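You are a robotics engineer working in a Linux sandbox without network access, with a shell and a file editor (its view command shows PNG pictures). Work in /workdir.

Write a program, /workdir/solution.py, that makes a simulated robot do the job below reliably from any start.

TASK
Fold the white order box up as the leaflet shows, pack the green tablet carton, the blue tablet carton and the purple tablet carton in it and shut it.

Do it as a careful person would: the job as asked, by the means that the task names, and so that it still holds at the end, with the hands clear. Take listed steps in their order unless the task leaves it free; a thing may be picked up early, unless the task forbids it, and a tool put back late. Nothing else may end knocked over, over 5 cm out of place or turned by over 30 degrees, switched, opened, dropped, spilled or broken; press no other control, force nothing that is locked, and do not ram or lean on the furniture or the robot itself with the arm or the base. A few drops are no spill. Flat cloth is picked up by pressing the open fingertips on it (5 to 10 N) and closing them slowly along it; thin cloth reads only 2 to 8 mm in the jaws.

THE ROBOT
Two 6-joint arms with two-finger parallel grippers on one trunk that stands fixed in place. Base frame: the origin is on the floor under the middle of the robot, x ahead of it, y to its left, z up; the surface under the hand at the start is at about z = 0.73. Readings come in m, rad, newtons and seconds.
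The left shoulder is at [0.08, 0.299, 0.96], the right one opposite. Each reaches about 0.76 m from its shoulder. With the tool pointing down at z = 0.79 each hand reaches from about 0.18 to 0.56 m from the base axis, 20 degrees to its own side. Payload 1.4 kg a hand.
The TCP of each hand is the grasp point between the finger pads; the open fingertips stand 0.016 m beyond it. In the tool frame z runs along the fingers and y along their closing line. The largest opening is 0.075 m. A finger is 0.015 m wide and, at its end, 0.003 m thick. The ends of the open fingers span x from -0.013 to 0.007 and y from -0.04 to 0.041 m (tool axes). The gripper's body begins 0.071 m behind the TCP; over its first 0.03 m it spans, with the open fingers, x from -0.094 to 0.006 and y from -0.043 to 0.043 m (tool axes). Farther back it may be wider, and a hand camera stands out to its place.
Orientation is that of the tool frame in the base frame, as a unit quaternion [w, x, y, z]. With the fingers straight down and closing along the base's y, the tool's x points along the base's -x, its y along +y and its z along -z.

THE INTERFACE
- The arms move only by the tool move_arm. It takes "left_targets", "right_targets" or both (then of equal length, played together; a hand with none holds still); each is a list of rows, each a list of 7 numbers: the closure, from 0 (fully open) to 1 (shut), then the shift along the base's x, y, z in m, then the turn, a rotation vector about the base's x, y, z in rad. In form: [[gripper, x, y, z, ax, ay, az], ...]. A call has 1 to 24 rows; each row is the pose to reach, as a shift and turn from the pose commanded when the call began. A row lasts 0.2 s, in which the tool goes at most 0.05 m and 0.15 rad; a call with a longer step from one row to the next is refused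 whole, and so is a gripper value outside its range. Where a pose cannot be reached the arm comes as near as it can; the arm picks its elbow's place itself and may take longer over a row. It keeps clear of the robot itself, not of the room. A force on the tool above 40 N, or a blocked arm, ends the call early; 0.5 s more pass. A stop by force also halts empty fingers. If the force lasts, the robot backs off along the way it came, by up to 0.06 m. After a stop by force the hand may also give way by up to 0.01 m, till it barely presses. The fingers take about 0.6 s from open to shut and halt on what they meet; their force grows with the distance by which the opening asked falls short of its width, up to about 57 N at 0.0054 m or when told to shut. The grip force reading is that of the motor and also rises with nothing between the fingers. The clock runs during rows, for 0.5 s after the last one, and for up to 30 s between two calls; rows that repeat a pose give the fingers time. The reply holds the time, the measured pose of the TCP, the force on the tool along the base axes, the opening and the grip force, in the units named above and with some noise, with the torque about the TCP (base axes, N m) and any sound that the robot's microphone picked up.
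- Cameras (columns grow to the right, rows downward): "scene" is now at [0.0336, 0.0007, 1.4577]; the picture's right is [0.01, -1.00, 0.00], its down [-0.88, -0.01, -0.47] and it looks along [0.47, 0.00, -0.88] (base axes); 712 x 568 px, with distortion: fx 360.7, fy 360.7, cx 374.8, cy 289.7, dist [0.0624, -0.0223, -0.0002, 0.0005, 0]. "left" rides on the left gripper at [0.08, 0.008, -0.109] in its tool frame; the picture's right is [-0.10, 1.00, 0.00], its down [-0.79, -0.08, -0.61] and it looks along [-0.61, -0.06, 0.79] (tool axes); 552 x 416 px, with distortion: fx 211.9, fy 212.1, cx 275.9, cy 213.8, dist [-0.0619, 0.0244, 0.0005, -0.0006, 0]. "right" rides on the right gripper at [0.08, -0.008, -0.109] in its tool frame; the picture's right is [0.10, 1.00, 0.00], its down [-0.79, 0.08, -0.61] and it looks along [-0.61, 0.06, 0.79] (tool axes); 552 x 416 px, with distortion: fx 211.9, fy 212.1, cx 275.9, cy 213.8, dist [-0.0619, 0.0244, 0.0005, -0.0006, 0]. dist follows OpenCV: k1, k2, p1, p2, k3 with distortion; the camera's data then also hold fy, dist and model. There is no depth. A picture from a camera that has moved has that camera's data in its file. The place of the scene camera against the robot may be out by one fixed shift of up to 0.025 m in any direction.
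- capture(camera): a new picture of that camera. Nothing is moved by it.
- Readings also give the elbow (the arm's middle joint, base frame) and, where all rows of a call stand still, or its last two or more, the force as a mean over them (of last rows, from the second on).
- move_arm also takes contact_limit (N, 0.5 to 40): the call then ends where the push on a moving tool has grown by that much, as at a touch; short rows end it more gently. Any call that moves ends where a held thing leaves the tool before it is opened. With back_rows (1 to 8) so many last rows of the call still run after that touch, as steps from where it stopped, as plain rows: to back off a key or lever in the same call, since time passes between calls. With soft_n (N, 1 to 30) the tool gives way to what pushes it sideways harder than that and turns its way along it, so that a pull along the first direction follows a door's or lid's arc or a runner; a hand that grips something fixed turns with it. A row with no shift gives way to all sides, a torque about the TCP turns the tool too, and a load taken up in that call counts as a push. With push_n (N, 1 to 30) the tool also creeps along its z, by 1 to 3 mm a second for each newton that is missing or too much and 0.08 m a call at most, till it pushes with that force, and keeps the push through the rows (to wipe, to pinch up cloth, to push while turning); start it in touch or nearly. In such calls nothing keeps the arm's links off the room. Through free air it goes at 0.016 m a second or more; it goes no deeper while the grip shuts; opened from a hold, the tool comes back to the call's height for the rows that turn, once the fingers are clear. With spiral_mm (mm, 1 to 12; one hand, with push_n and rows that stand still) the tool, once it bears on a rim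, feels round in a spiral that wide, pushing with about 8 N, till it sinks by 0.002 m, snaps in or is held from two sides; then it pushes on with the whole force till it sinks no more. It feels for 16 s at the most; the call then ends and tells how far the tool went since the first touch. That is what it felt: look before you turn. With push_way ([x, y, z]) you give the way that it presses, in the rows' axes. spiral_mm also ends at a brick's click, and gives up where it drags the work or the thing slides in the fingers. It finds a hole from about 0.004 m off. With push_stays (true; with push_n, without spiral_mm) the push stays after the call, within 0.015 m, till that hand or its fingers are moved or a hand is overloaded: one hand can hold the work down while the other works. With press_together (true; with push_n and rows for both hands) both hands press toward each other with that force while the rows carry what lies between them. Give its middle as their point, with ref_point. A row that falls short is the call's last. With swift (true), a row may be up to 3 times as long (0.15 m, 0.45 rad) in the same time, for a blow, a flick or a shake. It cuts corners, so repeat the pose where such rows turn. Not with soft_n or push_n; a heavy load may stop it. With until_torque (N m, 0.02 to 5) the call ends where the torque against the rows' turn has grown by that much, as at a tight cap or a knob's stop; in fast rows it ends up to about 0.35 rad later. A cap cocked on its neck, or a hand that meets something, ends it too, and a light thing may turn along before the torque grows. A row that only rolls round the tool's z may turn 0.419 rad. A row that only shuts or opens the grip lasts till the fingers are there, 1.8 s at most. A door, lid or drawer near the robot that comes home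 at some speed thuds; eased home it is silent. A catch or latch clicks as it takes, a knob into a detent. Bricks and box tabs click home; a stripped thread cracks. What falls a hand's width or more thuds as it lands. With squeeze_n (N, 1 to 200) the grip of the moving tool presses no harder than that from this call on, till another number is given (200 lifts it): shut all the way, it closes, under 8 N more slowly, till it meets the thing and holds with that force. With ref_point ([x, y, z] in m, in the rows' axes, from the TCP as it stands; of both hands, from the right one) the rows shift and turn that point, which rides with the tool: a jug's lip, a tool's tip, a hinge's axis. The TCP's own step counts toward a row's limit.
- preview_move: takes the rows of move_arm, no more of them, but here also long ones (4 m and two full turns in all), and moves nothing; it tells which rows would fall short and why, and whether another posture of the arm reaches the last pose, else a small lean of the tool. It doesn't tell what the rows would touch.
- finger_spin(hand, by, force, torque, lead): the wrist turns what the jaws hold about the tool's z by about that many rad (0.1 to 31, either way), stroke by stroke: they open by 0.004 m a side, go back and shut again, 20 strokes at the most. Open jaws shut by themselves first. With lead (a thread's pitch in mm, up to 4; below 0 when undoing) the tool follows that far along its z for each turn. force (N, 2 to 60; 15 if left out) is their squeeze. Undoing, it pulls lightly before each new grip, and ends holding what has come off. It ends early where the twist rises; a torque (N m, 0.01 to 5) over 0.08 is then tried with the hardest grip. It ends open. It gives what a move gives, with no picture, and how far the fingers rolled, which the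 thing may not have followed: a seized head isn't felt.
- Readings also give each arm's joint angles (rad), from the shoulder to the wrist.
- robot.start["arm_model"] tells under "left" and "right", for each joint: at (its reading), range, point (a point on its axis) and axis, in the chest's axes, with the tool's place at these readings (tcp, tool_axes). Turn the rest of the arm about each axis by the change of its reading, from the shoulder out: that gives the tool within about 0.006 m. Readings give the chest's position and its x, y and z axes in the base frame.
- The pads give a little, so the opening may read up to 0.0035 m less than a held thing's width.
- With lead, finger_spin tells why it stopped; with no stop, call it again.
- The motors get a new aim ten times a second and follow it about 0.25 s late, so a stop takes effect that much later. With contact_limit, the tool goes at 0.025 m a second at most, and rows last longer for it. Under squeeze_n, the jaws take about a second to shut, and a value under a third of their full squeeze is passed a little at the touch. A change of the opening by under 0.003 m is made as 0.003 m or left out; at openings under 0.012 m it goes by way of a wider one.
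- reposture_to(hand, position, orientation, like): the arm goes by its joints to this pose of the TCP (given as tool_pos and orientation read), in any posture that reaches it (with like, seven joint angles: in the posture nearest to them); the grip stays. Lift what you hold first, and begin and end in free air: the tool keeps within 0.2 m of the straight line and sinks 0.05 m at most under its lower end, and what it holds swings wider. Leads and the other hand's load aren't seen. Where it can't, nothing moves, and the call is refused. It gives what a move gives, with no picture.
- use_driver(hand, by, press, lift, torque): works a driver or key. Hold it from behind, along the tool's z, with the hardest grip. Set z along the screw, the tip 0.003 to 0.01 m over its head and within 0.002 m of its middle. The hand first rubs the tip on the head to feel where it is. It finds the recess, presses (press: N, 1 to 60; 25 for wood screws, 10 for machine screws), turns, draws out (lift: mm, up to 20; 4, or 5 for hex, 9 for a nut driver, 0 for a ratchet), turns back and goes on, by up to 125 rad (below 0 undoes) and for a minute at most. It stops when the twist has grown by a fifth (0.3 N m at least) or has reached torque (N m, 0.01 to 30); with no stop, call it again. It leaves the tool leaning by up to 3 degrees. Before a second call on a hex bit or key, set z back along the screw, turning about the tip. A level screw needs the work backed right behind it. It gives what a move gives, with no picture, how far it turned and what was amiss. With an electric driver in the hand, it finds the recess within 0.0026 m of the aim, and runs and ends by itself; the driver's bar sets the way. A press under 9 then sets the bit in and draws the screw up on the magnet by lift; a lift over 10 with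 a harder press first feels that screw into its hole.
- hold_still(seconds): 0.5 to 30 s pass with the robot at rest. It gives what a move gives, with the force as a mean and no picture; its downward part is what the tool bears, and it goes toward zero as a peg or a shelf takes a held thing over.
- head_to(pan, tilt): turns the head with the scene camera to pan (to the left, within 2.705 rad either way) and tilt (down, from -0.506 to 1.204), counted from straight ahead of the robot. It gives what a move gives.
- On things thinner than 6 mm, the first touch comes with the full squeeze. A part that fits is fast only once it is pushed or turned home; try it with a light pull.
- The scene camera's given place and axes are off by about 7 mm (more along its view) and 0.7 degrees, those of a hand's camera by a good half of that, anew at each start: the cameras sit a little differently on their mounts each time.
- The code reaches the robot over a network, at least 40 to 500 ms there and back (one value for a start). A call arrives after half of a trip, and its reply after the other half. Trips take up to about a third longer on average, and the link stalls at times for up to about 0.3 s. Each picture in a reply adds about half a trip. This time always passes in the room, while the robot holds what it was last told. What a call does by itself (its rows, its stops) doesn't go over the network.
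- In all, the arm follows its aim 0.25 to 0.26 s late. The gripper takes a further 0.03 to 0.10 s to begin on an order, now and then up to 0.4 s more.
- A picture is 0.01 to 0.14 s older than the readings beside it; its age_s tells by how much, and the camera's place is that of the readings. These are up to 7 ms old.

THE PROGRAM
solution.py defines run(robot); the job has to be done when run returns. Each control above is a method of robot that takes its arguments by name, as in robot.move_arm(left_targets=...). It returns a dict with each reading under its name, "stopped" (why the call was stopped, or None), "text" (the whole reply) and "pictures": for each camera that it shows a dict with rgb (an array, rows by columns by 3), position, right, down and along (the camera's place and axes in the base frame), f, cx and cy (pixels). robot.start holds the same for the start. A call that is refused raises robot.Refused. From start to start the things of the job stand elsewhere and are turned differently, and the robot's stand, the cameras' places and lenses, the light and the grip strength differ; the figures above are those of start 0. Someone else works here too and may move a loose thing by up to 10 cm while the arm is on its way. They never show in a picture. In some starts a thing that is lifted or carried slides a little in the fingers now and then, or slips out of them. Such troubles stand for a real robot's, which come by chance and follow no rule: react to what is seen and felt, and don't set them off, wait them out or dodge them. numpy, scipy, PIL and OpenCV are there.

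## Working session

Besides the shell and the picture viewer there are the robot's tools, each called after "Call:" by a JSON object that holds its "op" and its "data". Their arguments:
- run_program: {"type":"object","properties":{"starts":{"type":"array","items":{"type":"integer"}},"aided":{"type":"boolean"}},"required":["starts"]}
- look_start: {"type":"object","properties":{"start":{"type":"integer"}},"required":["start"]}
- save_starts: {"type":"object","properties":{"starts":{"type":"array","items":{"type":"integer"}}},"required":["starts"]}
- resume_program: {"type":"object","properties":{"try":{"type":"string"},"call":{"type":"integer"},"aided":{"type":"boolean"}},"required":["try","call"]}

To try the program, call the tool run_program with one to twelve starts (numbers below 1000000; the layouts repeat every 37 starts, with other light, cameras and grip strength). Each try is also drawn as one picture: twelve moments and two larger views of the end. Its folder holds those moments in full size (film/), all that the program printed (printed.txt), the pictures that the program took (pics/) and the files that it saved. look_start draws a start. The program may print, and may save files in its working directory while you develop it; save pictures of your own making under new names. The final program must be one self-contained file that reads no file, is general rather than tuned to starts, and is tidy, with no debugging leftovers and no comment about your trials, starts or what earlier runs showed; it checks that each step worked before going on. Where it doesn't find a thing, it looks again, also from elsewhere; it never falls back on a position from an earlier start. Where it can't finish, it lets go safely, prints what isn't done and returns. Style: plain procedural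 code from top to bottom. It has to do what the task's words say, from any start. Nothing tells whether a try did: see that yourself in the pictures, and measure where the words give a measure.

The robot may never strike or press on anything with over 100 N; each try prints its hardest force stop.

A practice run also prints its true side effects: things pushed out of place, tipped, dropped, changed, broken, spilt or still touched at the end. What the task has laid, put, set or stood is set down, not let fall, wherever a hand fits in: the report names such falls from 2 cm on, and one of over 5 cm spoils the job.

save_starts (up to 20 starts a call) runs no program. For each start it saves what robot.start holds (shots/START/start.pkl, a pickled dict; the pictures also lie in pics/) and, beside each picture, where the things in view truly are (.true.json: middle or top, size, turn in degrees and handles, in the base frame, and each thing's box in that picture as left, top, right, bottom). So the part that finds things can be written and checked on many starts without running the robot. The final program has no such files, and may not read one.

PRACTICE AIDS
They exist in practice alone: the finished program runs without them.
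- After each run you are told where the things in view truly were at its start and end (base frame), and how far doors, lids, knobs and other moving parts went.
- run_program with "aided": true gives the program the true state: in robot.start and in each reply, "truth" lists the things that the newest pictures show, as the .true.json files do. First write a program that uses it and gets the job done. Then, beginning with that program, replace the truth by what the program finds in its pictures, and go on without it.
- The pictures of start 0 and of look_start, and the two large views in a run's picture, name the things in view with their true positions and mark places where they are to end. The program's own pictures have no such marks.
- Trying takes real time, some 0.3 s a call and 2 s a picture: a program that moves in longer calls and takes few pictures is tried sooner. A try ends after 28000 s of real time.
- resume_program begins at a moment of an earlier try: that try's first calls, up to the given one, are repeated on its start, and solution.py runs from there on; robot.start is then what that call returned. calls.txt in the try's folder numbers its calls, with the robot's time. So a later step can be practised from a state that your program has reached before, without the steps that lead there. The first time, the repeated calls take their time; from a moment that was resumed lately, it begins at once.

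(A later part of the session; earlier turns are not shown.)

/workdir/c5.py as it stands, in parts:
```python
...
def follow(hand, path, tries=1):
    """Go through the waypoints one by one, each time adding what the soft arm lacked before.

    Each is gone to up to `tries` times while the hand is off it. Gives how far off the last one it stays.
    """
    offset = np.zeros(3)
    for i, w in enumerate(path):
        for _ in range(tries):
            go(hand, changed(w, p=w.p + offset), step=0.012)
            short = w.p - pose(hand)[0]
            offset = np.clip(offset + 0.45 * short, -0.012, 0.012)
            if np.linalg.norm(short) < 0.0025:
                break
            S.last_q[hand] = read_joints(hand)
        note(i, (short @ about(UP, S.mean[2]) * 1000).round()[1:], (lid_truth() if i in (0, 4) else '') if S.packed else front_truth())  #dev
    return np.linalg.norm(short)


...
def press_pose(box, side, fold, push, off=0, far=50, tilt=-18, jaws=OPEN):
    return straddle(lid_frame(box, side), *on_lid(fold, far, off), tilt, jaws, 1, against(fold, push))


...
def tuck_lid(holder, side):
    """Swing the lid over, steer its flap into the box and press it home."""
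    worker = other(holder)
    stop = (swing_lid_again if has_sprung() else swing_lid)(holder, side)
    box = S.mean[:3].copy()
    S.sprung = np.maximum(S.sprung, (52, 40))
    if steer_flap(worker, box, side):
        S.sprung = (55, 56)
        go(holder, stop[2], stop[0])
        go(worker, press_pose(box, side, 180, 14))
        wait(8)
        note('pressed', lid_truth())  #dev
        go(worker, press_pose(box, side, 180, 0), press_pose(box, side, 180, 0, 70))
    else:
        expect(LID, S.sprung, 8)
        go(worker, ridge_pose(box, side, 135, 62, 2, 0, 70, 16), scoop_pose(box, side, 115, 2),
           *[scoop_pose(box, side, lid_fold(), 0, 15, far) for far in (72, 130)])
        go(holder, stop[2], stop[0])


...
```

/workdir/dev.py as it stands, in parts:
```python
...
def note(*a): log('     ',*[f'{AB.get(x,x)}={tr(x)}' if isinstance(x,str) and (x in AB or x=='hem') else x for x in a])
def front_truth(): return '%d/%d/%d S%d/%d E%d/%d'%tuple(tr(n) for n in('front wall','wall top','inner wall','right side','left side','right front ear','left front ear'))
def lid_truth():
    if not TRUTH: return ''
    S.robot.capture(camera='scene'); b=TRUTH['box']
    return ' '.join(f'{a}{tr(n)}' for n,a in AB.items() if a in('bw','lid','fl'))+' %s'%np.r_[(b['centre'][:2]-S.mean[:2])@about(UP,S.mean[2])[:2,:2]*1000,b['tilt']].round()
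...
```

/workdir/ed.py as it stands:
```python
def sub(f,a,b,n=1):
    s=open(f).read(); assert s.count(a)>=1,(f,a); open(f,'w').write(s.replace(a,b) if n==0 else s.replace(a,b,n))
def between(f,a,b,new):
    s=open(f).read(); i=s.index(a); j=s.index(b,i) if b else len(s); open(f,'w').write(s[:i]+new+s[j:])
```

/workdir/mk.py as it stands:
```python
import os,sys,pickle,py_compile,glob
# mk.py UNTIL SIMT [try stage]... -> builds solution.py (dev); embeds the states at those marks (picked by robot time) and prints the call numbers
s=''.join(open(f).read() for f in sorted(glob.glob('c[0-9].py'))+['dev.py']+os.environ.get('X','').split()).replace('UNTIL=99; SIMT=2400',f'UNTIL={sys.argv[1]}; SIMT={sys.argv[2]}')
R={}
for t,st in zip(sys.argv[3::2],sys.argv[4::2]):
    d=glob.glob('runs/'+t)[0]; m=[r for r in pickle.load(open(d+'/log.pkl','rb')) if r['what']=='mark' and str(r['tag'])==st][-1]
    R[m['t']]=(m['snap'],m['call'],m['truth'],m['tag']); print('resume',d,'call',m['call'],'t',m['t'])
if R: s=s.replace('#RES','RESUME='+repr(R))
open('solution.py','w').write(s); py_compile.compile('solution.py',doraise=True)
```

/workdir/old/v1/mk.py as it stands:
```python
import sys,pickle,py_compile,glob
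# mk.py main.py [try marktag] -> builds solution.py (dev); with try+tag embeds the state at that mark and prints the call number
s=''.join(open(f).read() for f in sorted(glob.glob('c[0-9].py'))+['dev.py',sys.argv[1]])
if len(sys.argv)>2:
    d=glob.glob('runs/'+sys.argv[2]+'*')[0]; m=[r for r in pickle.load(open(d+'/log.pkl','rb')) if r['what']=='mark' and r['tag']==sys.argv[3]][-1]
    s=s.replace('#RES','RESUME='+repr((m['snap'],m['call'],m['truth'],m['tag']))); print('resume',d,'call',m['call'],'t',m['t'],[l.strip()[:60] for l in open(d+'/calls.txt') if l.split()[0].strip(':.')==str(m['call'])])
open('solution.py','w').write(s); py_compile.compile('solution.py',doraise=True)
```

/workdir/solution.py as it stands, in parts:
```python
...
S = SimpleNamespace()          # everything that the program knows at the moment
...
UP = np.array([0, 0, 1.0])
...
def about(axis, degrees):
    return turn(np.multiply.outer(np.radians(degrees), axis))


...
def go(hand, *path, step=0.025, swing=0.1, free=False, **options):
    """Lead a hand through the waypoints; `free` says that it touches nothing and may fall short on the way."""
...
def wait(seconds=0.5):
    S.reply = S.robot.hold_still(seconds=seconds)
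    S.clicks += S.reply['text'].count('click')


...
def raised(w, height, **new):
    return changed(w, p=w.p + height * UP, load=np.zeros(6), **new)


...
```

```bash
cd /workdir && cat c6.py dev.py
```

```text
# ---------------------------------------------------------------- handling the cartons

STATION = np.array([0.39, 0])      # about where both hands can work on the box
PLACES_INSIDE = (0, -49, 49)


def carton_grip(place, facing, z, jaws):
    return straddle(crease_frame(place, (0, 0), (0, 1), facing), 0, z, 0, jaws)


def carton_outline(hand, facing, place=ORIGIN):
    return {hand: [carton_grip(place, facing, z, 60) for z in (6, 62)]}


def grip_ease(hand, places):
    """For each place, how well the hand takes a carton there, and the facing for that."""
    values = np.array([ease(carton_outline(hand, facing), places) for facing in (1, -1)])
    return values.max(0), 1 - 2 * values.argmax(0)


def take_from_memory(name):
    """Where a carton lies; it is looked for if that isn't known. From here on it no longer counts as being in the way."""
    if name in S.cartons:
        return S.cartons.pop(name)
    for view in side_views():
        inside_box = [(place_inside(S.mean[BOX], x, 1), 0.03) for x in PLACES_INSIDE if 'front' in S.done]
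        for centre, reach in [(np.array([0.4, 0, 0]), 0.6), (view.at * [1, 1, 0], 0.25)] + inside_box:
            place = find_carton(view, name, centre, reach)
            if place is not None:
                return place
    raise Stuck(f"the {name} carton can't be seen")


def see_carton(hand, name, place, goal):
    """Bring the hand to the goal near a carton and find the carton from there."""
    travel(hand, goal)
    view = picture(hand)
    seen = find_carton(view, name, place, 0.03, 30)
    if seen is None:
        seen = find_carton(view, name, place, 0.14)
    note('carton', name, 'q%.2f' % S.quality, seen is not None and carton_error(name, seen))  #dev
    if seen is None:
        raise Moved
    return seen


def free_table(places, box):
    """How far a carton at each of the places would be from the table's edge, the box and other things."""
    points = np.concatenate([places[..., :2], 0 * places[..., :1] + TABLE], -1)
    things = np.minimum(look_up(S.room, points), carton_distance(points)) - 0.05
    from_box = look_up(ndimage.distance_transform_edt(~covered_by(panel_corners(S.mean[BOX]))) * CELL, points) - 0.045
    return np.minimum(np.minimum(things, look_up(S.footing, points) - 0.045), from_box if box else 1)


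def table_places(turns):
    return np.stack(np.meshgrid(np.arange(0.19, 0.6, 0.015), np.arange(-0.6, 0.6, 0.015), turns), -1).reshape(-1, 3)


def draw_nearer(name, place):
    """Drag a carton that no hand can grip to where one can."""
    leanings = np.array([about(UP, a) @ about([0, 1, 0], lean) @ about(UP, b - a) @ DOWN
                         for lean in (8, 20, 32, 44, 54) for a in range(0, 360, 20) for b in range(0, 360, 20)])
    top = np.array([0, 0, 1000 * CARTON_TOP])
    hand = max(HANDS, key=lambda hand: drag_ease(hand, on_box(place, *top), leanings).max())
    goals = table_places([place[2]])
    cost = np.linalg.norm(goals - place, axis=1) + 20 * np.maximum(-free_table(np.linspace(place, goals, 12)[2:], True), 0).mean(0)
    cost += 0.1 * lack(grip_ease(hand, goals)[0]) + (free_table(goals, False) < 0)
    goal = goals[cost.argmin()]
    eases = np.minimum(*(drag_ease(hand, on_box(end, *top), leanings) for end in (place, goal)))
    if cost.min() > 1 or eases.max() < 0.05:
        raise Stuck(f"the {name} carton is out of reach")
    R = leanings[(np.minimum(eases, AMPLE) - 0.1 * leanings[:, 2, 2]).argmax()]
    note('draw', name, hand, goal.round(2), round(cost.min(), 2), round(eases.max(), 2), R[:, 2].round(2))  #dev
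    rest(other(hand))
    seen = see_carton(hand, name, place, waypoint(on_box(place, *top) + 0.07 * UP, R, OPEN))
    if apart(seen, place) < 0.04:
        drag(hand, np.array([on_box(p, *top) for p in np.linspace(seen, goal, 8)]), [R] * 8)
        seen = see_carton(hand, name, np.r_[goal[:2], seen[2]], S.aim[hand])
    S.cartons[name] = seen
    raise Moved


def pick_up(hand, name, place, facing):
    rest(other(hand))
    seen = see_carton(hand, name, place, carton_grip(place, facing, 62, OPEN))
    if apart(seen, place) > 0.035:
        S.cartons[name] = seen
        raise Moved
    jaws = 50 if over_box(seen) else 60
    go(hand, carton_grip(seen, facing, 62, jaws), carton_grip(seen, facing, 30, jaws), free=True)
    settle(hand)
    go(hand, carton_grip(seen, facing, 6 + 3 * over_box(seen), jaws), step=0.008)
    if not 34 < grip(hand, S.aim[hand], 25) < 44:
        raise Halted
    go(hand, raised(S.aim[hand], 0.028))


def carry(hand, goal):
    """Take the held carton to the goal waypoint by the lowest route that keeps clear of everything."""
    start, things = S.aim[hand], box_points(S.mean[BOX])
    things = np.vstack([things, [on_box(c, x, 0, 20) for c in S.cartons.values() for x in (-25, 25)] or things])
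    detours = [[changed(end, p=np.array([x, y, start.p[2]]))] for x in (0.25, 0.28, 0.31)
               for y in np.linspace(start.p[1], goal.p[1], 5) for end in (start, goal)]
    routes = []
    for detour in [[]] + detours:
        p, R = joint_route(hand, *(joints_for(hand, w.p, w.R) for w in [start, *detour, goal]))
        below = ((np.linalg.norm(p[:, None, :2] - things[:, :2], axis=-1) < 0.075) * (things[:, 2] - TABLE)).max(1)
        p[:, 2] = TABLE + TIP[2] + np.maximum(below + 0.022, 0.035)
        centres, radii = spheres(hand, p, R, 40)
        clear = [np.minimum((look_up(S.room, centres + height * UP) - radii).min(-1), look_up(S.room, p + height * UP) - 0.03) > 0.012
                 for height in HEIGHTS]
        p[:, 2] = ndimage.maximum_filter1d(p[:, 2] + HEIGHTS[np.argmax(clear, 0)], 3)
        room = min(joint_margin(joints_for(hand, p, R)).min() - 0.05, from_plate(*spheres(hand, p, R, 40)).min(), look_up(S.footing, p).min())
        if room > 0.01 or not detour:
            routes.append((p[:, 2].max() + p[:, 2].mean() + 0.001 * len(p), p, R))
    _, p, R = min(routes, key=lambda route: route[0])
    note('carry at', round((p[:, 2].max() - TABLE - TIP[2]) * 1000))  #dev
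    go(hand, *[changed(start, p=p, R=R) for p, R in zip(p, R)], goal, free=True)
    if opening(hand) < 30:
        raise Halted


def lower(hand, place, facing, z):
    """Lower the held carton onto what lies z mm over the table; tells whether it got there."""
    go(hand, carton_grip(place, facing, z + 32, 0), free=True)
    settle(hand)
    go(hand, carton_grip(place, facing, z + 4, 0), step=0.008)
    note('lowered', round(1000 * (pose(hand)[0][2] - S.aim[hand].p[2])))  #dev
    return pose(hand)[0][2] - S.aim[hand].p[2] < 0.008


def release(hand):
    here = changed(S.aim[hand], jaws=45)
    go(hand, here, here, here, raised(here, 0.055), raised(here, 0.055, jaws=OPEN), squeeze_n=200)


def set_down(hand, place, facing):
    carry(hand, carton_grip(place, facing, 35, 0))
    lower(hand, place, facing, 3 * over_box(place))
    release(hand)


def out_of_the_way(places):
    """How far places are from where the blank lies and where it will be turned about."""
    return np.minimum(np.minimum(*(np.linalg.norm(places[..., :2] - centre, axis=-1) for centre in (STATION, S.mean[:2]))), 0.37)


def park(name):
    """Move a carton one step toward a spot where it isn't in the way of the folding; tells whether it may stay."""
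    place = take_from_memory(name)
    spots = table_places(np.arange(0, 180, 30))
    spots = spots[free_table(spots, False) > 0]
    eases = {hand: grip_ease(hand, spots)[0] for hand in HANDS}
    worth = {hand: out_of_the_way(spots) - 0.03 * lack(eases[hand]) - (free_table(spots, True) < 0) for hand in HANDS}
    takers = [hand for hand in HANDS if grip_ease(hand, place)[0] > ENOUGH - 0.02]
    best = max(HANDS, key=lambda hand: min(worth[hand].max(), 0.29) + 0.03 * (hand in takers))
    note('park', name, round(out_of_the_way(place), 2), takers, {h: round(worth[h].max(), 2) for h in HANDS})  #dev
    if out_of_the_way(place) > min(worth[best].max() - 0.03, 0.3) or not takers and np.linalg.norm(place[:2] - STATION) > 0.2:
        S.cartons[name] = place
        return True
    if not takers:
        draw_nearer(name, place)
    hand = best if best in takers else takers[0]
    spot = spots[((worth[hand] if hand == best else np.minimum(*eases.values())) - 0.2 * np.hypot(*(spots - place)[:, :2].T)).argmax()]
    facing = grip_ease(hand, place)[1][0]
    spot[2] += 180 * (grip_ease(hand, spot)[1][0] != facing)
    note('to', hand, spot.round(2))  #dev
    pick_up(hand, name, place, facing)
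    set_down(hand, spot, facing)
    S.cartons[name] = see_carton(hand, name, spot, S.aim[hand])
    return hand == best


def place_inside(box, x, end):
    return np.r_[on_box(box, x, 5, 0)[:2], box[2] + 90 * end]


def lies_inside(place):
    x, y, degrees = in_box_frame(place)
    return abs(x) < 60 and -6 < y < 20 and abs(abs(degrees) - 90) < 12


def put_inside(hand, facing, x, end):
    """Lay the held carton in its place in the box; tells whether that could be done."""
    carry(hand, carton_grip(place_inside(S.mean[BOX], x, end), facing, 62, 0))
    for last in (False, False, False, True):
        settle(hand, 0.005)
        seen, place = look(picture(hand)), place_inside(S.mean[BOX], x, end)
        if not seen or ease(carton_outline(hand, facing), place)[0] < 0.05:
            return False
        over = carton_grip(place, facing, 62, 0)
        near = np.linalg.norm((over.p - pose(hand)[0])[:2]) < 0.015
        go(hand, raised(S.aim[hand], 0.005), over, free=True)
        if (near or last) and (lower(hand, place, facing, 3) or last):
            release(hand)
            return True
        go(hand, over)
        loosen(0.005, 2)


def pack(name):
    """Move a carton one step toward its place in the box; tells whether it is seen to lie there."""
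    place = take_from_memory(name)
    if not lies_inside(place):
        facings = {hand: facing[0] for hand in HANDS for value, facing in [grip_ease(hand, place)] if value > ENOUGH - 0.02}
        if not facings:
            draw_nearer(name, place)
        if not over_box(place):
            S.cartons[name] = place
        # The middle one goes in first: put in later, it would push its neighbours under the lid's wings.
        free = [x for x in PLACES_INSIDE if x not in S.packed][:2 if 0 in S.packed else 1]
        hand, x, end = bring([way(name + ' carton', None, (hand, x, end), carton_outline(hand, facings[hand], place_inside(ORIGIN, x, end)))
                              for hand in facings for x in free for end in (1, -1)]).arguments
        S.cartons.pop(name, None)
        pick_up(hand, name, place, facings[hand])
        if not put_inside(hand, facings[hand], x, end):
            set_down(hand, place, facings[hand])
            find_box()
            return False
        look(picture(hand))
        place = see_carton(hand, name, place_inside(S.mean[BOX], x, end), S.aim[hand])
    if not lies_inside(place):
        S.cartons[name] = place
        return False
    S.packed.add(min(PLACES_INSIDE, key=lambda x: abs(x - in_box_frame(place)[0])))
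    return True


def for_each_carton(step):
    for name in BANDS:
        keep_trying(lambda: step(name), 10, f"the {name} carton couldn't be moved")


# ---------------------------------------------------------------- the job

def wake(robot):
    S.robot, S.reply = robot, robot.start
    S.mean, S.cov = np.zeros(47), np.zeros((47, 47))
    S.done, S.tried, S.packed, S.cartons, S.clicks, S.sprung = set(), set(), set(), {}, 0, (0, 0)
    S.room, S.footing = np.ones((2, 2, 2)), np.ones((2, 2))
    expect(slice(0, 3), [0.4, 0, 0], [0.3, 0.3, 180])
    expect(SCENE, 0, [0.012] * 3 + [0.009] * 3)
    S.sent, S.aim, S.last_q, S.heading, S.lag, S.lag_cov, S.mount, S.mount_score, S.mount_looks = ({} for _ in range(9))
    for hand in HANDS:
        # The joints may be off by degrees, but in such a way that the TCP is off by millimetres only.
        J = pose_for(hand, joints_for(hand, SHOULDER[hand] * [6, 0.4, 0.85], DOWN))[2][:3]
        information = np.diag(np.radians([1, 2.5, 2.5, 2.5, 1.8, 3.5]) ** -2) + J.T @ J / 0.005 ** 2
        lasting = slice(ARM[hand].start, ARM[hand].start + 6)
        S.cov[lasting, lasting] = np.linalg.inv(information)
        S.aim[hand] = waypoint(UP, DOWN, min(opening(hand), OPEN))
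        forget_aim(hand)
        S.heading[hand] = np.zeros(6)
        S.lag[hand] = np.array([[0, friction] for friction in (0.004, 0.02, 0.014, 0.018, 0.012, 0.012)])
        S.lag_cov[hand] = np.array([np.diag([0.004, 0.005]) ** 2] * 6)
        S.mount_score[hand], S.mount_looks[hand] = np.zeros(len(MOUNT_SHIFTS)), 0


def get_bearings():
    """Find the box, the cartons and the free table, with all three cameras agreeing on where they are."""
    rest(*HANDS)
    S.reply = S.robot.head_to(pan=0, tilt=1.05)
    for calibrated in (False, True):
        view = look(picture('scene')) if calibrated else None
        view = view or find_box()
        places = {name: find_carton(view, name, np.array([0.45, 0, 0]), 0.5) for name in BANDS}
        S.cartons = {name: place for name, place in places.items() if place is not None}
        survey(view)
        for hand in HANDS * (not calibrated):
            points = np.array([on_box(S.mean[BOX], 0, y, 20) for y in (-30, 20, 70, 120)])
            travel(hand, over_point(hand, points[drag_ease(hand, points).argmax()]))
            look(picture(hand))
            rest(hand)
    return True


def run(robot):
    wake(robot)
    try:
        keep_trying(get_bearings, 3, "the table couldn't be looked over")
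        for_each_carton(park)
        work_through(flap_ways('right side', 'left side'), 'sides')
        work_through(ear_ways(), 'ears')
        work_through(flap_ways('wall top') + upright_ways(), 'hem and the sides')
        work_through(front_ways(), 'front wall')
        work_through(flap_ways('right lid wing', 'left lid wing', 'lid flap'), "lid's wings and flap")
        for_each_carton(pack)
        keep_trying(shut_box, 20, "the lid didn't stay shut")
        print('The box is folded, packed and shut.')
    except (Stuck, robot.Refused) as trouble:
        let_go_of_all()
        for hand in HANDS:
            with suppress(Halted):
                rest(hand)
        print(f'Not finished: {trouble}. The box is not shut and holds {len(S.packed)} of the 3 cartons.')
import sys, pickle, time, traceback, zlib
np.set_printoptions(precision=4,suppress=True,linewidth=200,legacy='1.25')
OUT=open('log.txt','w'); LOG=[]; TRUTH={}; RESUME=None; UNTIL=99; SIMT=2400
#RES
AB=dict(zip(NAMES[1:],'Rs Ls Rfe Lfe Rbe Lbe fw wt iw bw lid Rw Lw fl'.split()))
def log(*a): print(*a,file=OUT,flush=True)
def tr(n): return tr('wall top')+tr('inner wall') if n=='hem' else round(TRUTH[n]['now']) if n in TRUTH else 0
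def tangles(): return ' '.join(f'{a}{tr(n)}' for n,a in AB.items() if abs(tr(n))>1)
def note(*a): log('     ',*[f'{AB.get(x,x)}={tr(x)}' if isinstance(x,str) and (x in AB or x=='hem') else x for x in a])
def front_truth(): return '%d/%d/%d S%d/%d E%d/%d'%tuple(tr(n) for n in('front wall','wall top','inner wall','right side','left side','right front ear','left front ear'))
def lid_truth():
    if not TRUTH: return ''
    S.robot.capture(camera='scene'); b=TRUTH['box']
    return ' '.join(f'{a}{tr(n)}' for n,a in AB.items() if a in('bw','lid','fl'))+' %s'%np.r_[(b['centre'][:2]-S.mean[:2])@about(UP,S.mean[2])[:2,:2]*1000,b['tilt']].round()
def carton_error(name,p):
    t=TRUTH.get(name+' tablet carton'); return np.r_[(p[:2]-t['centre'][:2])*1000,wrap(p[2]-t['yaw']),t['foot_top_z'][1]*1000-747].round() if t else p.round(3)
def snap(): return zlib.compress(pickle.dumps({k:({h:np.float16(x-x.max()) for h,x in v.items()} if k=='mount_score' else np.float16(np.minimum(v,.2)) if k=='room' else v) for k,v in vars(S).items() if k not in('robot','reply')}))
def mark(tag): LOG.append(dict(what='mark',tag=tag,t=S.reply['t'],call=S.robot.n,snap=snap(),truth=dict(TRUTH))); log('== MARK',tag,'call',S.robot.n,'t',round(S.reply['t']),S.mean[:3].round(2),tangles())
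class Spy:
    def __init__(s,r): s.r=r; s.start=r.start; s.Refused=r.Refused; s.n=0; s.last=None; s.take(r.start)
    def take(s,r):
        for t in r.get('truth') or []: TRUTH[t['name'].replace('white order box','').strip() or 'box']=t
    def __getattr__(s,name):
        def call(**k):
            if S.reply['t']>SIMT and not getattr(Spy,'late',0): Spy.late=1; raise KeyboardInterrupt('time')
            r=getattr(s.r,name)(**k); s.n+=1; s.take(r)
            LOG.append(dict(what=name,call=s.n,args=k,tr={n:tr(n) for n in AB},box=TRUTH.get('box'),**{a:b for a,b in r.items() if a not in('pictures','truth')}))
            if name=='capture': LOG[-1]['pic']={a:b for a,b in r['pictures'][k['camera']].items() if a!='rgb'}
            if name=='move_arm':
                extra=[l[:150] for l in r['text'].split('\n') if not l.startswith(('stops so far','stopped','t:','left_','right_','chest','head','left joints','right joints'))]
                msg=((r['stopped'] or '')[:90],extra)
                if (msg[0] and 'left the tool' not in msg[0] or extra) and str(msg)[:50]!=s.last: log('   !!',s.n,[f.name for f in traceback.extract_stack() if f.name not in('call','go')][-1],*msg)
                s.last=str(msg)[:50]
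            return r
        return call
_cf=command_for
def command_for(hand,w):
    q=joints_for(hand,w.p,w.R)-joint_error(hand)
    if joint_margin(q)<-.03 and getattr(Spy,'warned',-99)<S.robot.n-15: Spy.warned=S.robot.n; log('   RANGE',S.robot.n,hand,q.round(2))
    return _cf(hand,w)
_look=look
def look(view,*a,**k):
    pre=(S.mean.copy(),S.cov.copy()); v0={x:getattr(view,x) for x in('at','R','pivot','link','camera')}; v=_look(view,*a,**k); b=TRUTH.get('box')
    err='' if not b else '%s'%np.r_[(S.mean[:2]-b['centre'][:2])*1000,wrap(S.mean[2]-b['yaw'])].round(); un=a[0] if a and a[0] else {}
    log('  look',S.robot.n,view.camera[0],'q%.2f'%S.quality,err or S.mean[:3].round(3),' '.join(f'{s}{angle(n):.0f}'+(f'/{tr(n)}' if b else '') for n,s in AB.items() if n in un or ('hem' in un and s in('wt','iw')) or (b and abs(angle(n)-tr(n))>7)))
    LOG.append(dict(what='look',call=S.robot.n,a=a,k=k,pre=pre,post=S.mean.copy(),q=S.quality,view0=v0,view=v and {x:getattr(v,x) for x in('at','R','pivot')},truth=dict(TRUTH)))
    return v
_fc=find_carton
def find_carton(view,*a):
    r=_fc(view,*a); LOG.append(dict(what='carton',call=S.robot.n,a=a,view={x:getattr(view,x) for x in('at','R','pivot','camera')},box=S.mean[BOX].copy(),r=r,q=S.quality,truth=dict(TRUTH))); return r
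def stages():
    return [lambda: keep_trying(get_bearings,3,'bearings'), lambda: for_each_carton(park), lambda: work_through(flap_ways('right side', 'left side'),'sides'),
            lambda: work_through(ear_ways(),'ears'), lambda: work_through(flap_ways('wall top') + upright_ways(),'hem'), lambda: work_through(front_ways(),'front'),
            lambda: work_through(flap_ways('right lid wing', 'left lid wing', 'lid flap'),'wings'), lambda: for_each_carton(pack),
            lambda: keep_trying(shut_box,20,'lid')]
def run(robot):
    wake(Spy(robot)); first=0
    global RESUME,SIMT
    if RESUME:
        RESUME=RESUME[min(RESUME,key=lambda t:abs(t-robot.start['t']))]; SIMT+=robot.start['t']
        d=pickle.loads(zlib.decompress(RESUME[0])); d['mount_score']={h:np.float64(x) for h,x in d['mount_score'].items()}; d['room']=np.float32(d['room']); vars(S).update(d); S.robot.n=RESUME[1]; TRUTH.update({**RESUME[2],**TRUTH}); first=RESUME[3]+1
    try:
        for i,f in enumerate(stages()):
            if first<=i<=UNTIL: f(); mark(i)
    except BaseException: log('Error '+' < '.join(f'{f.name}:{f.lineno}' for f in traceback.extract_tb(sys.exc_info()[2])[::-1][:6])+' '+repr(sys.exc_info()[1])[:200])
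    finally: log('END',S.reply['t'],tangles()); pickle.dump(LOG,open('log.pkl','wb'))
```

```bash
cd /workdir && cat tl2.py; python3 tl2.py 073_start34 905 940; tail -25 runs/073_start34/log.txt | cut -c1-200
```

```text
from vt import *
def trace(run,a,b):
    L=pickle.load(open(f'runs/{run}/log.pkl','rb')); print('##',run)
    for i,e in enumerate(L):
        if e['what']=='look': S.mean=e['post']
        if e['what']=='look' and a<=e['call']<=b: print('  look',e['view0']['camera'],round(e['q'],2),S.mean[:3].round(3),S.mean[LID].round(),np.degrees(joint_error('left')).round(1),np.degrees(joint_error('right')).round(1))
        if e['what']!='move_arm' or not a<=e['call']<=b: continue
        S.reply=e; side=1 if abs(wrap(S.mean[2]))>90 else -1; w='right' if side>0 else 'left'
        fr=crease_frame(S.mean[:3],(0,0),(0,1),-side); h=[k[:-8] for k in e['args'] if 'targets' in k][0]
        f,r=fingertip(h,fr,-1),fingertip(h,fr,1); p,R=pose(h)
        print('%d %s n%d f%4d%4d r%4d%4d x%d w%d G%d F%s %s q%s'%(e['call'],'W' if h==w else 'H',len(e['args'][h+'_targets']),*f,*r,in_box_frame(np.r_[(p+R@TIP)[:2],0])[0],opening(h),e[h+'_grasp_force'],(np.array(e[h+'_contact_force'])@about(UP,S.mean[2])).round().astype(int),(e['stopped'] or '')[:30],read_joints(h).round(1)))
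trace(sys.argv[1],int(sys.argv[2]),int(sys.argv[3]))
## 073_start34
905 W n11 f -20  91 r  42  57 x-5 w70 G2 F[0 7 1]  q[-0.3  0.6  1.9  0.5  0.5 -0.5]
906 W n4 f -51  89 r  11  73 x-3 w64 G0 F[-1  2  2]  q[-0.5  0.7  1.6  0.8  0.2 -0.6]
907 W n1 f -49  94 r  13  77 x7 w64 G0 F[-2  1  0]  q[-0.5  0.7  1.6  0.8  0.2 -0.6]
908 W n1 f -53  89 r   8  72 x5 w64 G0 F[ 2 -1  2]  q[-0.5  0.7  1.6  0.7  0.2 -0.6]
910 W n2 f -48  79 r  12  70 x-2 w61 G1 F[-3  1  2]  q[-0.5  0.7  1.5  0.8  0.1 -0.6]
911 W n1 f -42  80 r  18  71 x-1 w61 G0 F[ 0 -2  1]  q[-0.5  0.7  1.5  0.8  0.1 -0.6]
912 W n1 f -49  85 r  12  76 x-1 w61 G0 F[0 1 0]  q[-0.5  0.7  1.5  0.8  0.1 -0.6]
913 W n2 f -42  77 r  14  73 x-2 w56 G0 F[-1  0  2]  q[-0.6  0.7  1.5  0.9  0.1 -0.6]
914 W n1 f -39  77 r  17  73 x0 w56 G1 F[ 0 -2  2]  q[-0.5  0.7  1.5  0.9  0.1 -0.6]
915 W n1 f -42  77 r  14  73 x-1 w56 G0 F[ 2 -1  2]  q[-0.5  0.7  1.5  0.9  0.1 -0.6]
916 W n1 f -38  72 r  13  72 x-2 w52 G1 F[-2  1  3]  q[-0.6  0.8  1.4  1.   0.  -0.7]
917 W n1 f -36  66 r  11  70 x-1 w48 G1 F[-2  1  4]  q[-0.6  0.8  1.3  1.  -0.  -0.7]
919 W n1 f -37  59 r   9  66 x-1 w48 G1 F[-1 -1  4]  q[-0.6  0.9  1.2  1.1 -0.1 -0.7]
920 W n1 f -36  56 r   8  64 x-1 w45 G1 F[-2 -1  5]  q[-0.6  0.9  1.2  1.1 -0.1 -0.7]
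921 W n1 f -37  55 r   7  63 x0 w45 G2 F[ 1 -3  5]  q[-0.6  0.9  1.2  1.1 -0.1 -0.7]
922 W n1 f -39  52 r   5  59 x0 w45 G1 F[ 0 -3  6]  q[-0.6  0.9  1.2  1.1 -0.1 -0.7]
923 W n1 f -40  48 r   4  56 x-1 w46 G3 F[-2 -2  6]  q[-0.6  1.   1.2  1.1 -0.1 -0.7]
925 W n7 f -48  60 r  23  42 x0 w74 G0 F[2 1 9]  q[-0.5  0.7  1.7  0.7  0.2 -0.6]
926 H n5 f -77  64 r -77  64 x-25 w0 G38 F[ 3  4 -5]  q[ 0.4  0.7  2.  -0.  -0.9  0.5]
927 W n1 f -68  70 r   0  43 x-1 w73 G0 F[-3 -1 16]  q[-0.5  0.7  1.7  0.6  0.3 -0.6]
930 W n6 f -64 138 r   6 114 x2 w74 G0 F[-1 -1 -1]  q[-0.5  0.6  1.5  0.8  0.3 -0.6]
931 W n24 f 398 245 r 444 240 x-104 w74 G0 F[1 0 1]  q[ 0.8  0.1  1.7  1.3  0.1 -0.2]
932 W n5 f 444 245 r 469 246 x-229 w74 G0 F[1 1 0]  q[ 1.3 -0.1  1.9  1.3  0.  -0. ]
933 H n24 f-585 219 r-555 228 x-202 w75 G0 F[ 0 -1 -1]  q[-1.  -0.   1.9  1.1 -0.1  0. ]
934 H n4 f-575 247 r-554 246 x-275 w75 G0 F[ 1  0 -2]  q[-1.2 -0.1  1.8  1.3 -0.  -0.1]
  look scene 0.68 [   0.425    0.002 -365.186] [87. 95.] [-1.  -0.2  0.6  0.2 -1.2  1. ] [-0.8 -0.   0.6  1.8  0.4  2.9]
      3 [ 1. -4.] 
      steered 1000 [-54.  75.] bw89 lid67 fl64 [ 8. -2.  0.]
      steered 1000 [-54.  75.] bw89 lid68 fl64 [ 8. -2.  0.]
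      steered 1000 [-54.  75.] bw89 lid68 fl64 [ 8. -2.  0.]
      bands 336
  look 891 s q0.61 [-8.  1. -0.] wt85/92 iw98/87 bw51/51 Lw100/89
      way ('right', -1) [0.23]
  look 895 r q0.55 [-10.   0.  -0.] wt85/92 iw98/87 Lw99/89
      stop 2 40
      hinge bw90 lid43 fl62 [10. -1.  0.]
      0 [3. 2.] bw86 lid64 fl63 [10. -1.  0.]
      1 [ 1. -2.] 
      2 [-0. -0.] 
      3 [-0. -0.] 
      4 [-0. -0.] bw83 lid69 fl109 [10.  0.  0.]
      5 [-0. -1.] 
      6 [1. 1.] 
      7 [ 0. -1.] 
      steered 2 [-40.  48.] bw85 lid81 fl114 [10.  0.  0.]
      down 42
      pressed bw87 lid97 fl83 [  6. -36.  10.]
      bands 0
  look 936 s q0.68 [-9.  2. -1.] iw98/88 Lw99/89
== MARK 8 call 936 t 1632 [   0.42    0.   -365.19] Rs90 Ls90 Rfe90 Lfe90 Rbe89 Lbe89 fw89 wt91 iw88 bw87 lid96 Rw96 Lw89 fl83
END 1631.6 Rs90 Ls90 Rfe90 Lfe90 Rbe89 Lbe89 fw89 wt91 iw88 bw87 lid96 Rw96 Lw89 fl83
```

```bash
cd /workdir && ls runs/073_start34/pics | tail -8; python3 - <<'E'
import glob,cv2,numpy as np
fs=sorted(glob.glob('runs/073_start34/pics/*scene.png'))[-3:]
ims=[cv2.resize(cv2.imread(f)[130:400,200:560],None,fx=1.6,fy=1.6,interpolation=cv2.INTER_CUBIC) for f in fs]
cv2.imwrite('pics/v1.png',np.hstack(ims)); print(fs)
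E
```

```text
981_scene.json
981_scene.png
987_scene.json
987_scene.png
992_scene.json
992_scene.png
999_scene.json
999_scene.png
['runs/073_start34/pics/987_scene.png', 'runs/073_start34/pics/992_scene.png', 'runs/073_start34/pics/999_scene.png']
```

View /workdir/pics/v1.png

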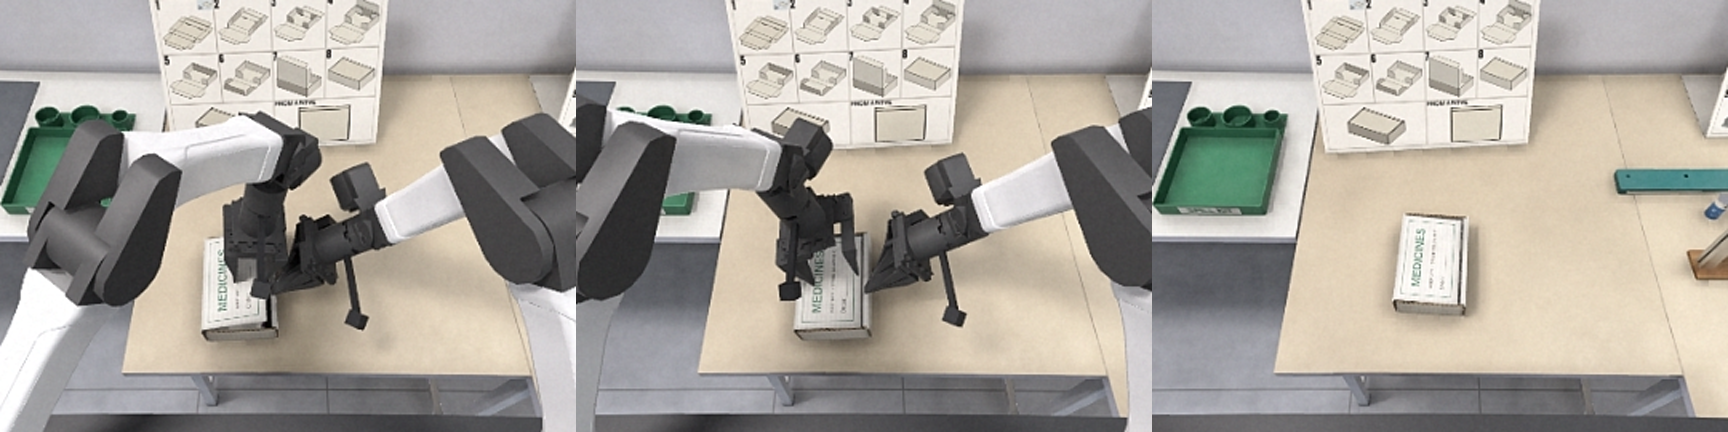

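```bash
cd /workdir && grep -H -E "pressed|  stop " runs/06[6-9]*/log.txt runs/07*/log.txt | sed 's/runs.//; s/.log.txt: */ /' | awk '{printf "%s | ", $0; if (NR%3==0) print ""}' | cut -c1-220; python3 tl2.py 073_start34 893 905
```

```text
066_start1 pressed bw87 lid92 fl-2 [-0. -0.  0.] | 066_start1 pressed bw9 lid96 fl60 [ -6. -67.   0.] | 066_start11 pressed bw91 lid87 fl10 [-3. 39.  0.] | 
066_start15 pressed bw91 lid93 fl85 [-0. -7.  0.] | 066_start15 pressed bw87 lid95 fl83 [ -0. -11.   0.] | 066_start15 pressed bw87 lid95 fl83 [  0. -11.   0.] | 
066_start15 pressed bw87 lid95 fl83 [  1. -10.   0.] | 066_start3 pressed bw87 lid92 fl-2 [ 2. -1.  0.] | 066_start9 pressed bw91 lid93 fl85 [-2. -1.  0.] | 
067_start14 stop 0 41 | 067_start14 stop 0 41 | 067_start14 stop 1 38 | 
067_start14 stop 2 38 | 067_start14 stop 1 38 | 067_start14 stop 1 38 | 
067_start14 stop 1 38 | 067_start14 stop -2 39 | 067_start14 stop 1 38 | 
067_start14 stop 0 39 | 067_start14 stop 0 39 | 067_start14 stop 2 38 | 
067_start16 stop -1 42 | 067_start16 stop 0 41 | 067_start16 stop 0 40 | 
067_start16 stop 0 41 | 067_start16 stop -1 41 | 067_start16 stop 0 41 | 
067_start16 stop -1 41 | 067_start16 stop -1 41 | 067_start16 stop -1 41 | 
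067_start16 stop 0 41 | 067_start16 stop -2 41 | 067_start16 stop -1 41 | 
067_start16 stop -1 41 | 067_start17 stop 28 -2 | 067_start17 stop 4 40 | 
067_start17 pressed bw91 lid93 fl87 [-4.  1.  0.] | 067_start18 stop -1 41 | 067_start18 stop -1 41 | 
067_start18 stop 2 33 | 067_start18 stop 0 39 | 067_start18 stop 20 -1 | 
067_start18 stop -6 40 | 067_start19 stop 0 38 | 067_start19 pressed bw90 lid90 fl-24 [4. 1. 0.] | 
067_start19 stop 1 38 | 067_start19 stop 0 37 | 067_start19 stop 1 38 | 
067_start19 stop 0 38 | 067_start19 stop 1 37 | 067_start19 stop 1 37 | 
067_start19 stop 0 37 | 067_start19 stop 1 37 | 067_start19 stop 0 37 | 
067_start19 stop 1 37 | 067_start19 stop -1 37 | 067_start19 stop 0 37 | 
067_start19 stop 1 38 | 067_start19 stop 1 37 | 067_start19 stop 0 37 | 
067_start19 stop 1 37 | 067_start22 stop 0 38 | 067_start22 pressed bw87 lid92 fl-8 [-2. -3.  0.] | 
067_start22 stop 2 37 | 067_start22 stop 0 38 | 067_start22 stop 0 37 | 
067_start22 stop 2 35 | 067_start22 stop 1 36 | 067_start22 stop -2 36 | 
067_start22 stop 0 36 | 067_start22 stop 1 37 | 067_start22 stop 0 38 | 
067_start22 stop 0 37 | 067_start22 stop -1 38 | 067_start22 stop 0 39 | 
067_start24 stop -2 43 | 067_start24 pressed bw85 lid77 fl82 [ 4. -2.  0.] | 067_start24 stop -1 41 | 
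067_start24 stop 0 41 | 067_start24 stop -3 42 | 067_start24 stop -1 41 | 
067_start24 stop -2 40 | 067_start24 stop 0 40 | 067_start24 stop -1 40 | 
067_start24 stop 0 40 | 067_start24 stop -1 40 | 067_start24 stop -1 40 | 
067_start24 stop 0 40 | 067_start24 stop -1 40 | 068_start0 stop -3 45 | 
068_start0 stop -1 43 | 068_start0 stop -1 44 | 068_start0 stop 0 43 | 
068_start0 stop 2 39 | 068_start10 stop 2 40 | 068_start10 stop 3 39 | 
068_start10 stop 3 39 | 068_start10 stop 2 39 | 068_start10 stop 2 39 | 
068_start10 stop 2 39 | 068_start10 stop 2 39 | 068_start10 stop 3 39 | 
068_start10 stop 2 38 | 068_start12 stop 1 42 | 068_start12 pressed bw91 lid93 fl87 [ 2. -4.  0.] | 
068_start13 stop 1 42 | 068_start13 pressed bw88 lid95 fl82 [  2. -12.   0.] | 068_start25 stop -2 40 | 
068_start25 stop 2 40 | 068_start25 stop 0 40 | 068_start25 pressed bw91 lid93 fl87 [1. 1. 0.] | 
068_start26 stop 2 40 | 068_start26 pressed bw91 lid93 fl86 [-5. -1.  0.] | 068_start4 stop 0 43 | 
068_start4 pressed bw88 lid80 fl94 [-6. -2.  0.] | 068_start4 stop 23 -1 | 068_start4 stop -4 42 | 
068_start4 stop -1 41 | 068_start4 stop 2 39 | 068_start4 stop 0 41 | 
068_start4 stop 2 41 | 068_start4 pressed bw90 lid78 fl98 [-7.  1.  0.] | 068_start4 stop 1 42 | 
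068_start4 stop 0 42 | 068_start4 stop 0 42 | 068_start4 stop 0 41 | 
068_start4 stop 1 41 | 068_start6 stop 1 41 | 068_start6 pressed bw91 lid93 fl85 [ 8. -3.  0.] | 
068_start7 stop 0 43 | 068_start7 pressed bw91 lid93 fl86 [-10.  -6.   0.] | 069_start1 stop 1 42 | 
069_start1 pressed bw91 lid93 fl87 [ 4. -3.  0.] | 069_start27 stop 0 42 | 069_start27 stop 0 42 | 
069_start27 stop 1 42 | 069_start27 pressed bw91 lid77 fl67 [  4. -74.  14.] | 069_start27 stop 0 42 | 
069_start27 stop 0 42 | 069_start27 stop 0 42 | 069_start27 stop 0 42 | 
069_start28 stop 2 42 | 069_start28 stop 0 41 | 069_start28 pressed bw91 lid75 fl-16 [  5. -22.   0.] | 
069_start29 stop 2 38 | 069_start29 pressed bw49 lid71 fl88 [ 20. -46.  43.] | 069_start29 stop 20 -1 | 
069_start29 stop -3 40 | 069_start29 pressed bw91 lid76 fl-33 [ 18. -26.   0.] | 069_start30 stop 2 38 | 
069_start30 pressed bw9 lid95 fl77 [ -9. -74.   9.] | 069_start30 stop 2 38 | 069_start30 pressed bw18 lid91 fl77 [-20. -65.   3.] | 
069_start30 stop 3 37 | 069_start31 stop 1 41 | 069_start31 pressed bw91 lid93 fl87 [9. 4. 0.] | 
069_start32 stop 2 37 | 069_start32 stop 3 38 | 069_start32 pressed bw92 lid32 fl69 [-15. -66.  22.] | 
069_start33 stop 1 41 | 069_start33 pressed bw91 lid93 fl87 [5. 1. 0.] | 069_start34 stop 1 40 | 
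069_start34 pressed bw26 lid86 fl71 [ 16. -73.   8.] | 069_start34 stop 1 40 | 069_start34 pressed bw24 lid87 fl78 [ 26. -71.   7.] | 
069_start34 stop 0 41 | 069_start34 pressed bw22 lid88 fl79 [ 19. -69.   5.] | 069_start35 stop 0 42 | 
069_start35 stop 0 41 | 069_start35 pressed bw63 lid28 fl65 [  -5. -128.    0.] | 069_start35 stop 0 41 | 
069_start35 pressed bw11 lid95 fl74 [  4. -69.   9.] | 069_start35 stop 0 41 | 069_start35 pressed bw1 lid86 fl81 [  3. -72.   1.] | 
069_start36 stop 2 40 | 069_start36 pressed bw2 lid84 fl83 [-21. -79.   2.] | 069_start36 stop 1 43 | 
069_start36 pressed bw91 lid93 fl87 [11.  2.  0.] | 069_start5 stop 1 40 | 069_start5 pressed bw91 lid93 fl86 [-9.  9.  0.] | 
070_start35 stop 0 42 | 070_start35 pressed bw89 lid94 fl84 [-0.  0.  0.] | 071_start34 stop 2 40 | 
071_start34 pressed bw91 lid93 fl86 [ 8. -1.  0.] | 072_start35 stop 0 42 | 072_start35 pressed bw91 lid93 fl85 [-0. -0.  0.] | 
073_start34 stop 2 39 | 073_start34 stop 2 40 | 073_start34 pressed bw87 lid97 fl83 [  6. -36.  10.] | 
## 073_start34
893 H n4 f-101  44 r -58 105 x-24 w75 G0 F[0 0 1]  q[ 0.4  0.7  2.   0.  -0.9  0.5]
  look right 0.55 [   0.379    0.067 -357.33 ] [52. 39.] [-1.  -0.2  0.6  0.1 -1.2  1. ] [-0.8 -0.   0.6  1.8  0.4  2.9]
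896 H n2 f -80  71 r -80  71 x-21 w0 G38 F[1 1 0]  q[ 0.4  0.7  2.  -0.  -0.9  0.5]
897 H n2 f -53  61 r -53  61 x-20 w0 G38 F[-1 -2  1]  q[ 0.5  0.7  2.  -0.1 -0.9  0.6]
898 H n1 f -52  61 r -52  61 x-18 w0 G38 F[1 0 0]  q[ 0.5  0.7  2.  -0.1 -0.9  0.6]
899 H n1 f -52  60 r -52  60 x-21 w0 G38 F[ 0 -1  1]  q[ 0.5  0.7  2.  -0.1 -0.9  0.6]
900 H n6 f -54  40 r -54  40 x-23 w0 G38 F[ 0 -2 14]  q[ 0.5  0.8  2.  -0.1 -0.9  0.6]
901 W n22 f 130  91 r 130  91 x-2 w0 G43 F[ 0 -1  0]  q[0.1 0.6 1.9 0.7 0.8 0. ]
902 W n3 f  97  45 r  97  45 x2 w0 G43 F[0 0 1]  q[ 0.   0.7  2.   0.4  0.8 -0.1]
903 W n9 f  47  46 r  47  46 x1 w0 G44 F[0 2 4]  q[-0.1  0.7  2.   0.3  0.8 -0.3]
905 W n11 f -20  91 r  42  57 x-5 w70 G2 F[0 7 1]  q[-0.3  0.6  1.9  0.5  0.5 -0.5]
```

```bash
cd /workdir && mkdir -p old/v073 && cp c?.py dev.py old/v073/ && python3 - <<'E'
from ed import *
sub('c5.py',"""        go(holder, stop[2], stop[0])
        go(worker, press_pose(box, side, 180, 14))
        wait(8)
""","""        go(worker, press_pose(box, side, 180, 14))
        go(holder, stop[2], raised(stop[0], -0.02), stop[0])
        wait(8)
""")
sub('c5.py',"""    for i, w in enumerate(path):
        for _ in range(tries):""","""    for w in path:
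        for _ in range(tries):""")
sub('c5.py',"""        note(i, (short @ about(UP, S.mean[2]) * 1000).round()[1:], (lid_truth() if i in (0, 4) else '') if S.packed else front_truth())  #dev""",
"""        i = [w is x for x in path].index(True); note(i, (short @ about(UP, S.mean[2]) * 1000).round()[1:], (lid_truth() if i in (0, 4) else '') if S.packed else front_truth())  #dev""")
E
cat > fin.py <<'E'
import glob,re,py_compile,sys
parts=[''.join(l for l in open(f) if not l.rstrip().endswith('#dev')).strip('\n') for f in sorted(glob.glob('c[0-9].py'))]
s='\n\n\n'.join(parts)+'\n'
out=sys.argv[1] if len(sys.argv)>1 else 'solution.py'
open(out,'w').write(s); py_compile.compile(out,doraise=True); print(out,s.count('\n'),'lines; longest',max(map(len,s.split('\n'))))
assert 'note(' not in s and 'truth' not in s and 'S.quality' not in s and 'dbg' not in s
E
python3 fin.py /tmp/clean.py; python3 -m pyflakes /tmp/clean.py 2>&1 | head
cat mock.py | head -60; cat sm.sh
```

```text
/tmp/clean.py 2012 lines; longest 171
python3.13: No module named pyflakes
# mock.py RUNDIR [stage] : kinematic dry run of solution.py from that run's mark (vision replaced by guesses); stage -1 = from the start with run 058's picture
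import sys,pickle,json,glob,os,time,numpy as np,geo
from types import SimpleNamespace as NS
from scipy.spatial.transform import Rotation as Rot
d=os.path.abspath(glob.glob('runs/'+sys.argv[1])[0]); stage=int(sys.argv[2]); n=int(d.split('start')[1])%37; st=pickle.load(open(f'shots/{n}/start.pkl','rb')); L=pickle.load(open(d+'/log.pkl','rb'))
tr=[r for r in L if r['what']=='look'][-1 if stage<0 else 0]['truth']
if stage>=0:
    m=[r for r in L if r['what']=='mark' and r['tag']==stage][-1]; st.update([r for r in L if r.get('call')==m['call'] and 'left_tool_pos' in r or r['what'] in('move_arm','hold_still') and r['call']<=m['call']][-1]); st['t']=0; [st.pop(k,0) for k in('what','call','args','tr','box')]
class Robot:
    class Refused(Exception): pass
    start=st; r=dict(st); calls=0; held=dict(left=0,right=0)
    def move_arm(s,**k):
        S=G['S']; s.r=dict(s.r,stopped=None,text='t:'); s.calls+=1
        for h in('left','right'):
            rows=k.get(h+'_targets')
            if not rows: continue
            A=np.vstack([np.zeros(7),rows]); assert len(rows)<=24 and A[:,0].min()>=0 and A[:,0].max()<=1 and np.isfinite(A).all()
            assert np.linalg.norm(np.diff(A[:,1:4],axis=0),axis=1).max()<=.05,'long step'
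            assert (Rot.from_rotvec(A[1:,4:])*Rot.from_rotvec(A[:-1,4:]).inv()).magnitude().max()<=.15,'long turn'
            q=S.last_q[h]; p,R=G['pose_for'](h,q)[:2]
            if G['joint_margin'](q)<0.02: G['log']('MOCK out of range',h,q.round(2),[f.name for f in G['traceback'].extract_stack()][-6:-3])
            if .075*(1-A[-1,0])>s.held[h]: s.held[h]=0
            s.r[h+'_tool_pos']=list(p); s.r[h+'_orientation']=list(np.roll(Rot.from_matrix(R).as_quat(),1)); s.r[h+'_grip_width']=max(s.held[h],.075*(1-A[-1,0])); n=len(rows)
        s.r['t']=round(s.r['t']+n*.2+.7,1); return s.r
    def capture(s,camera): return dict(pictures=st['pictures'])
    def hold_still(s,seconds): s.r=dict(s.r,t=s.r['t']+seconds); return s.r
    def head_to(s,**k): return s.r
def fake(view,unsure=None,reach=.03,turns=None):
    S=G['S']; S.quality=1
    if reach>.2 and not S.done: b=tr['box']; S.mean[:3]=[*b['centre'][:2],b['yaw']]
    for name,(lo,hi) in (unsure or {}).items():
        S.mean[G['FOLD'][name]]=G['FLAPS'][name][5]+14 if name in G['FLAPS'] and hi==105 else 88 if 'ear' in name or lo>40 else 30
    return view
def carton(view,name,place,reach,swing=0):
    G['S'].quality=1; t=tr.get(name+' tablet carton'); return place if reach<.2 else t and np.r_[t['centre'][:2],t['yaw']]
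def grip(h,w,f):
    G['S'].clicks+=1; R.held[h]=.0386 if f==25 else .0025; G['go'](h,G['changed'](w,jaws=0)); return R.held[h]*1000
def survey(view):
    r=[r for r in L if r['what']=='picture'][-1]; v=G['changed'](G['develop'](geo.loadpic(sorted(glob.glob(d+'/pics/*scene.png'))[-1])),**r['view']); real(v)
    S=G['S']; S.room[G['GROUND'][...,1]<-.44]=.1
os.makedirs('/tmp/mock/'+str(n),exist_ok=True); os.chdir('/tmp/mock/'+str(n)); G={}; exec(compile(open('/workdir/solution.py').read(),'solution.py','exec'),G); real=G['survey']
OPN=[int(os.environ.get("OPEN",0))]
def shows(v): OPN[0]-=1; return OPN[0]>=0
G.update(cartons_show=shows,locate=lambda v:NS(score=G['lid_fold']()),_look=fake,picture=lambda c:NS(at=0,R=0,pivot=0,link=0,camera=c),_fc=carton,grip=grip,survey=survey,UNTIL=99,SIMT=3000,lid_truth=lambda:'',RESUME={0:(m['snap'],0,{},stage)} if stage>=0 else None)
t0=time.time(); R=Robot(); G['run'](R); t=open('log.txt').read()
print(os.path.basename(d),'ERR' if 'Error' in t else 'ok',t.count('MOCK')+t.count('RANGE'),'warn',t.count(' leg '),'legs',R.calls,'calls',round(R.r['t']),'s cpu',round(time.time()-t0))
keys=sys.argv[3].split(',') if len(sys.argv)>3 else ['MOCK','Error','RANGE','tight']
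print('|'.join([' '.join(l.split())[:200] for l in t.split('\n') if any(k in l for k in keys)])[:3500])
#!/bin/bash
# sm.sh RUN : one line per start + lid notes
for d in runs/$1_start*; do echo "## ${d#runs/} $(grep MARK $d/log.txt | awk '{printf "%s ",$7}') $(grep -E '^END' $d/log.txt | sed -E 's/Rs[0-9]+ Ls.*fw/fw/') $(grep -E '^Error' $d/log.txt | sed -E 's/.*(Stuck|Keyb)/\1/' | cut -c1-70)"; [ -n "$2" ] && { grep 'MARK 7' $d/log.txt | grep -oE 'Rw.*' | tr '\n' '|'; awk '/MARK 7/{on=1} on' $d/log.txt | grep -E "^ +(over|hinge|ready|bent|steered|stop|down|pressed|bands|!!)" | head -$2 | sed -E 's/^ *//; s/  */ /g; s/\. / /g; s/\.\]/]/; s/\[ /[/; s/ lid/\//; s/ fl/\//; s/bw//' | cut -c1-60 | tr '\n' '|'; echo; }; done
```

```bash
cd /workdir && python3 mk.py 8 2000 && python3 mock.py 058_start39 -1
```

```text
058_start39 ok 0 warn 10 legs 400 calls 892 s cpu 12
```

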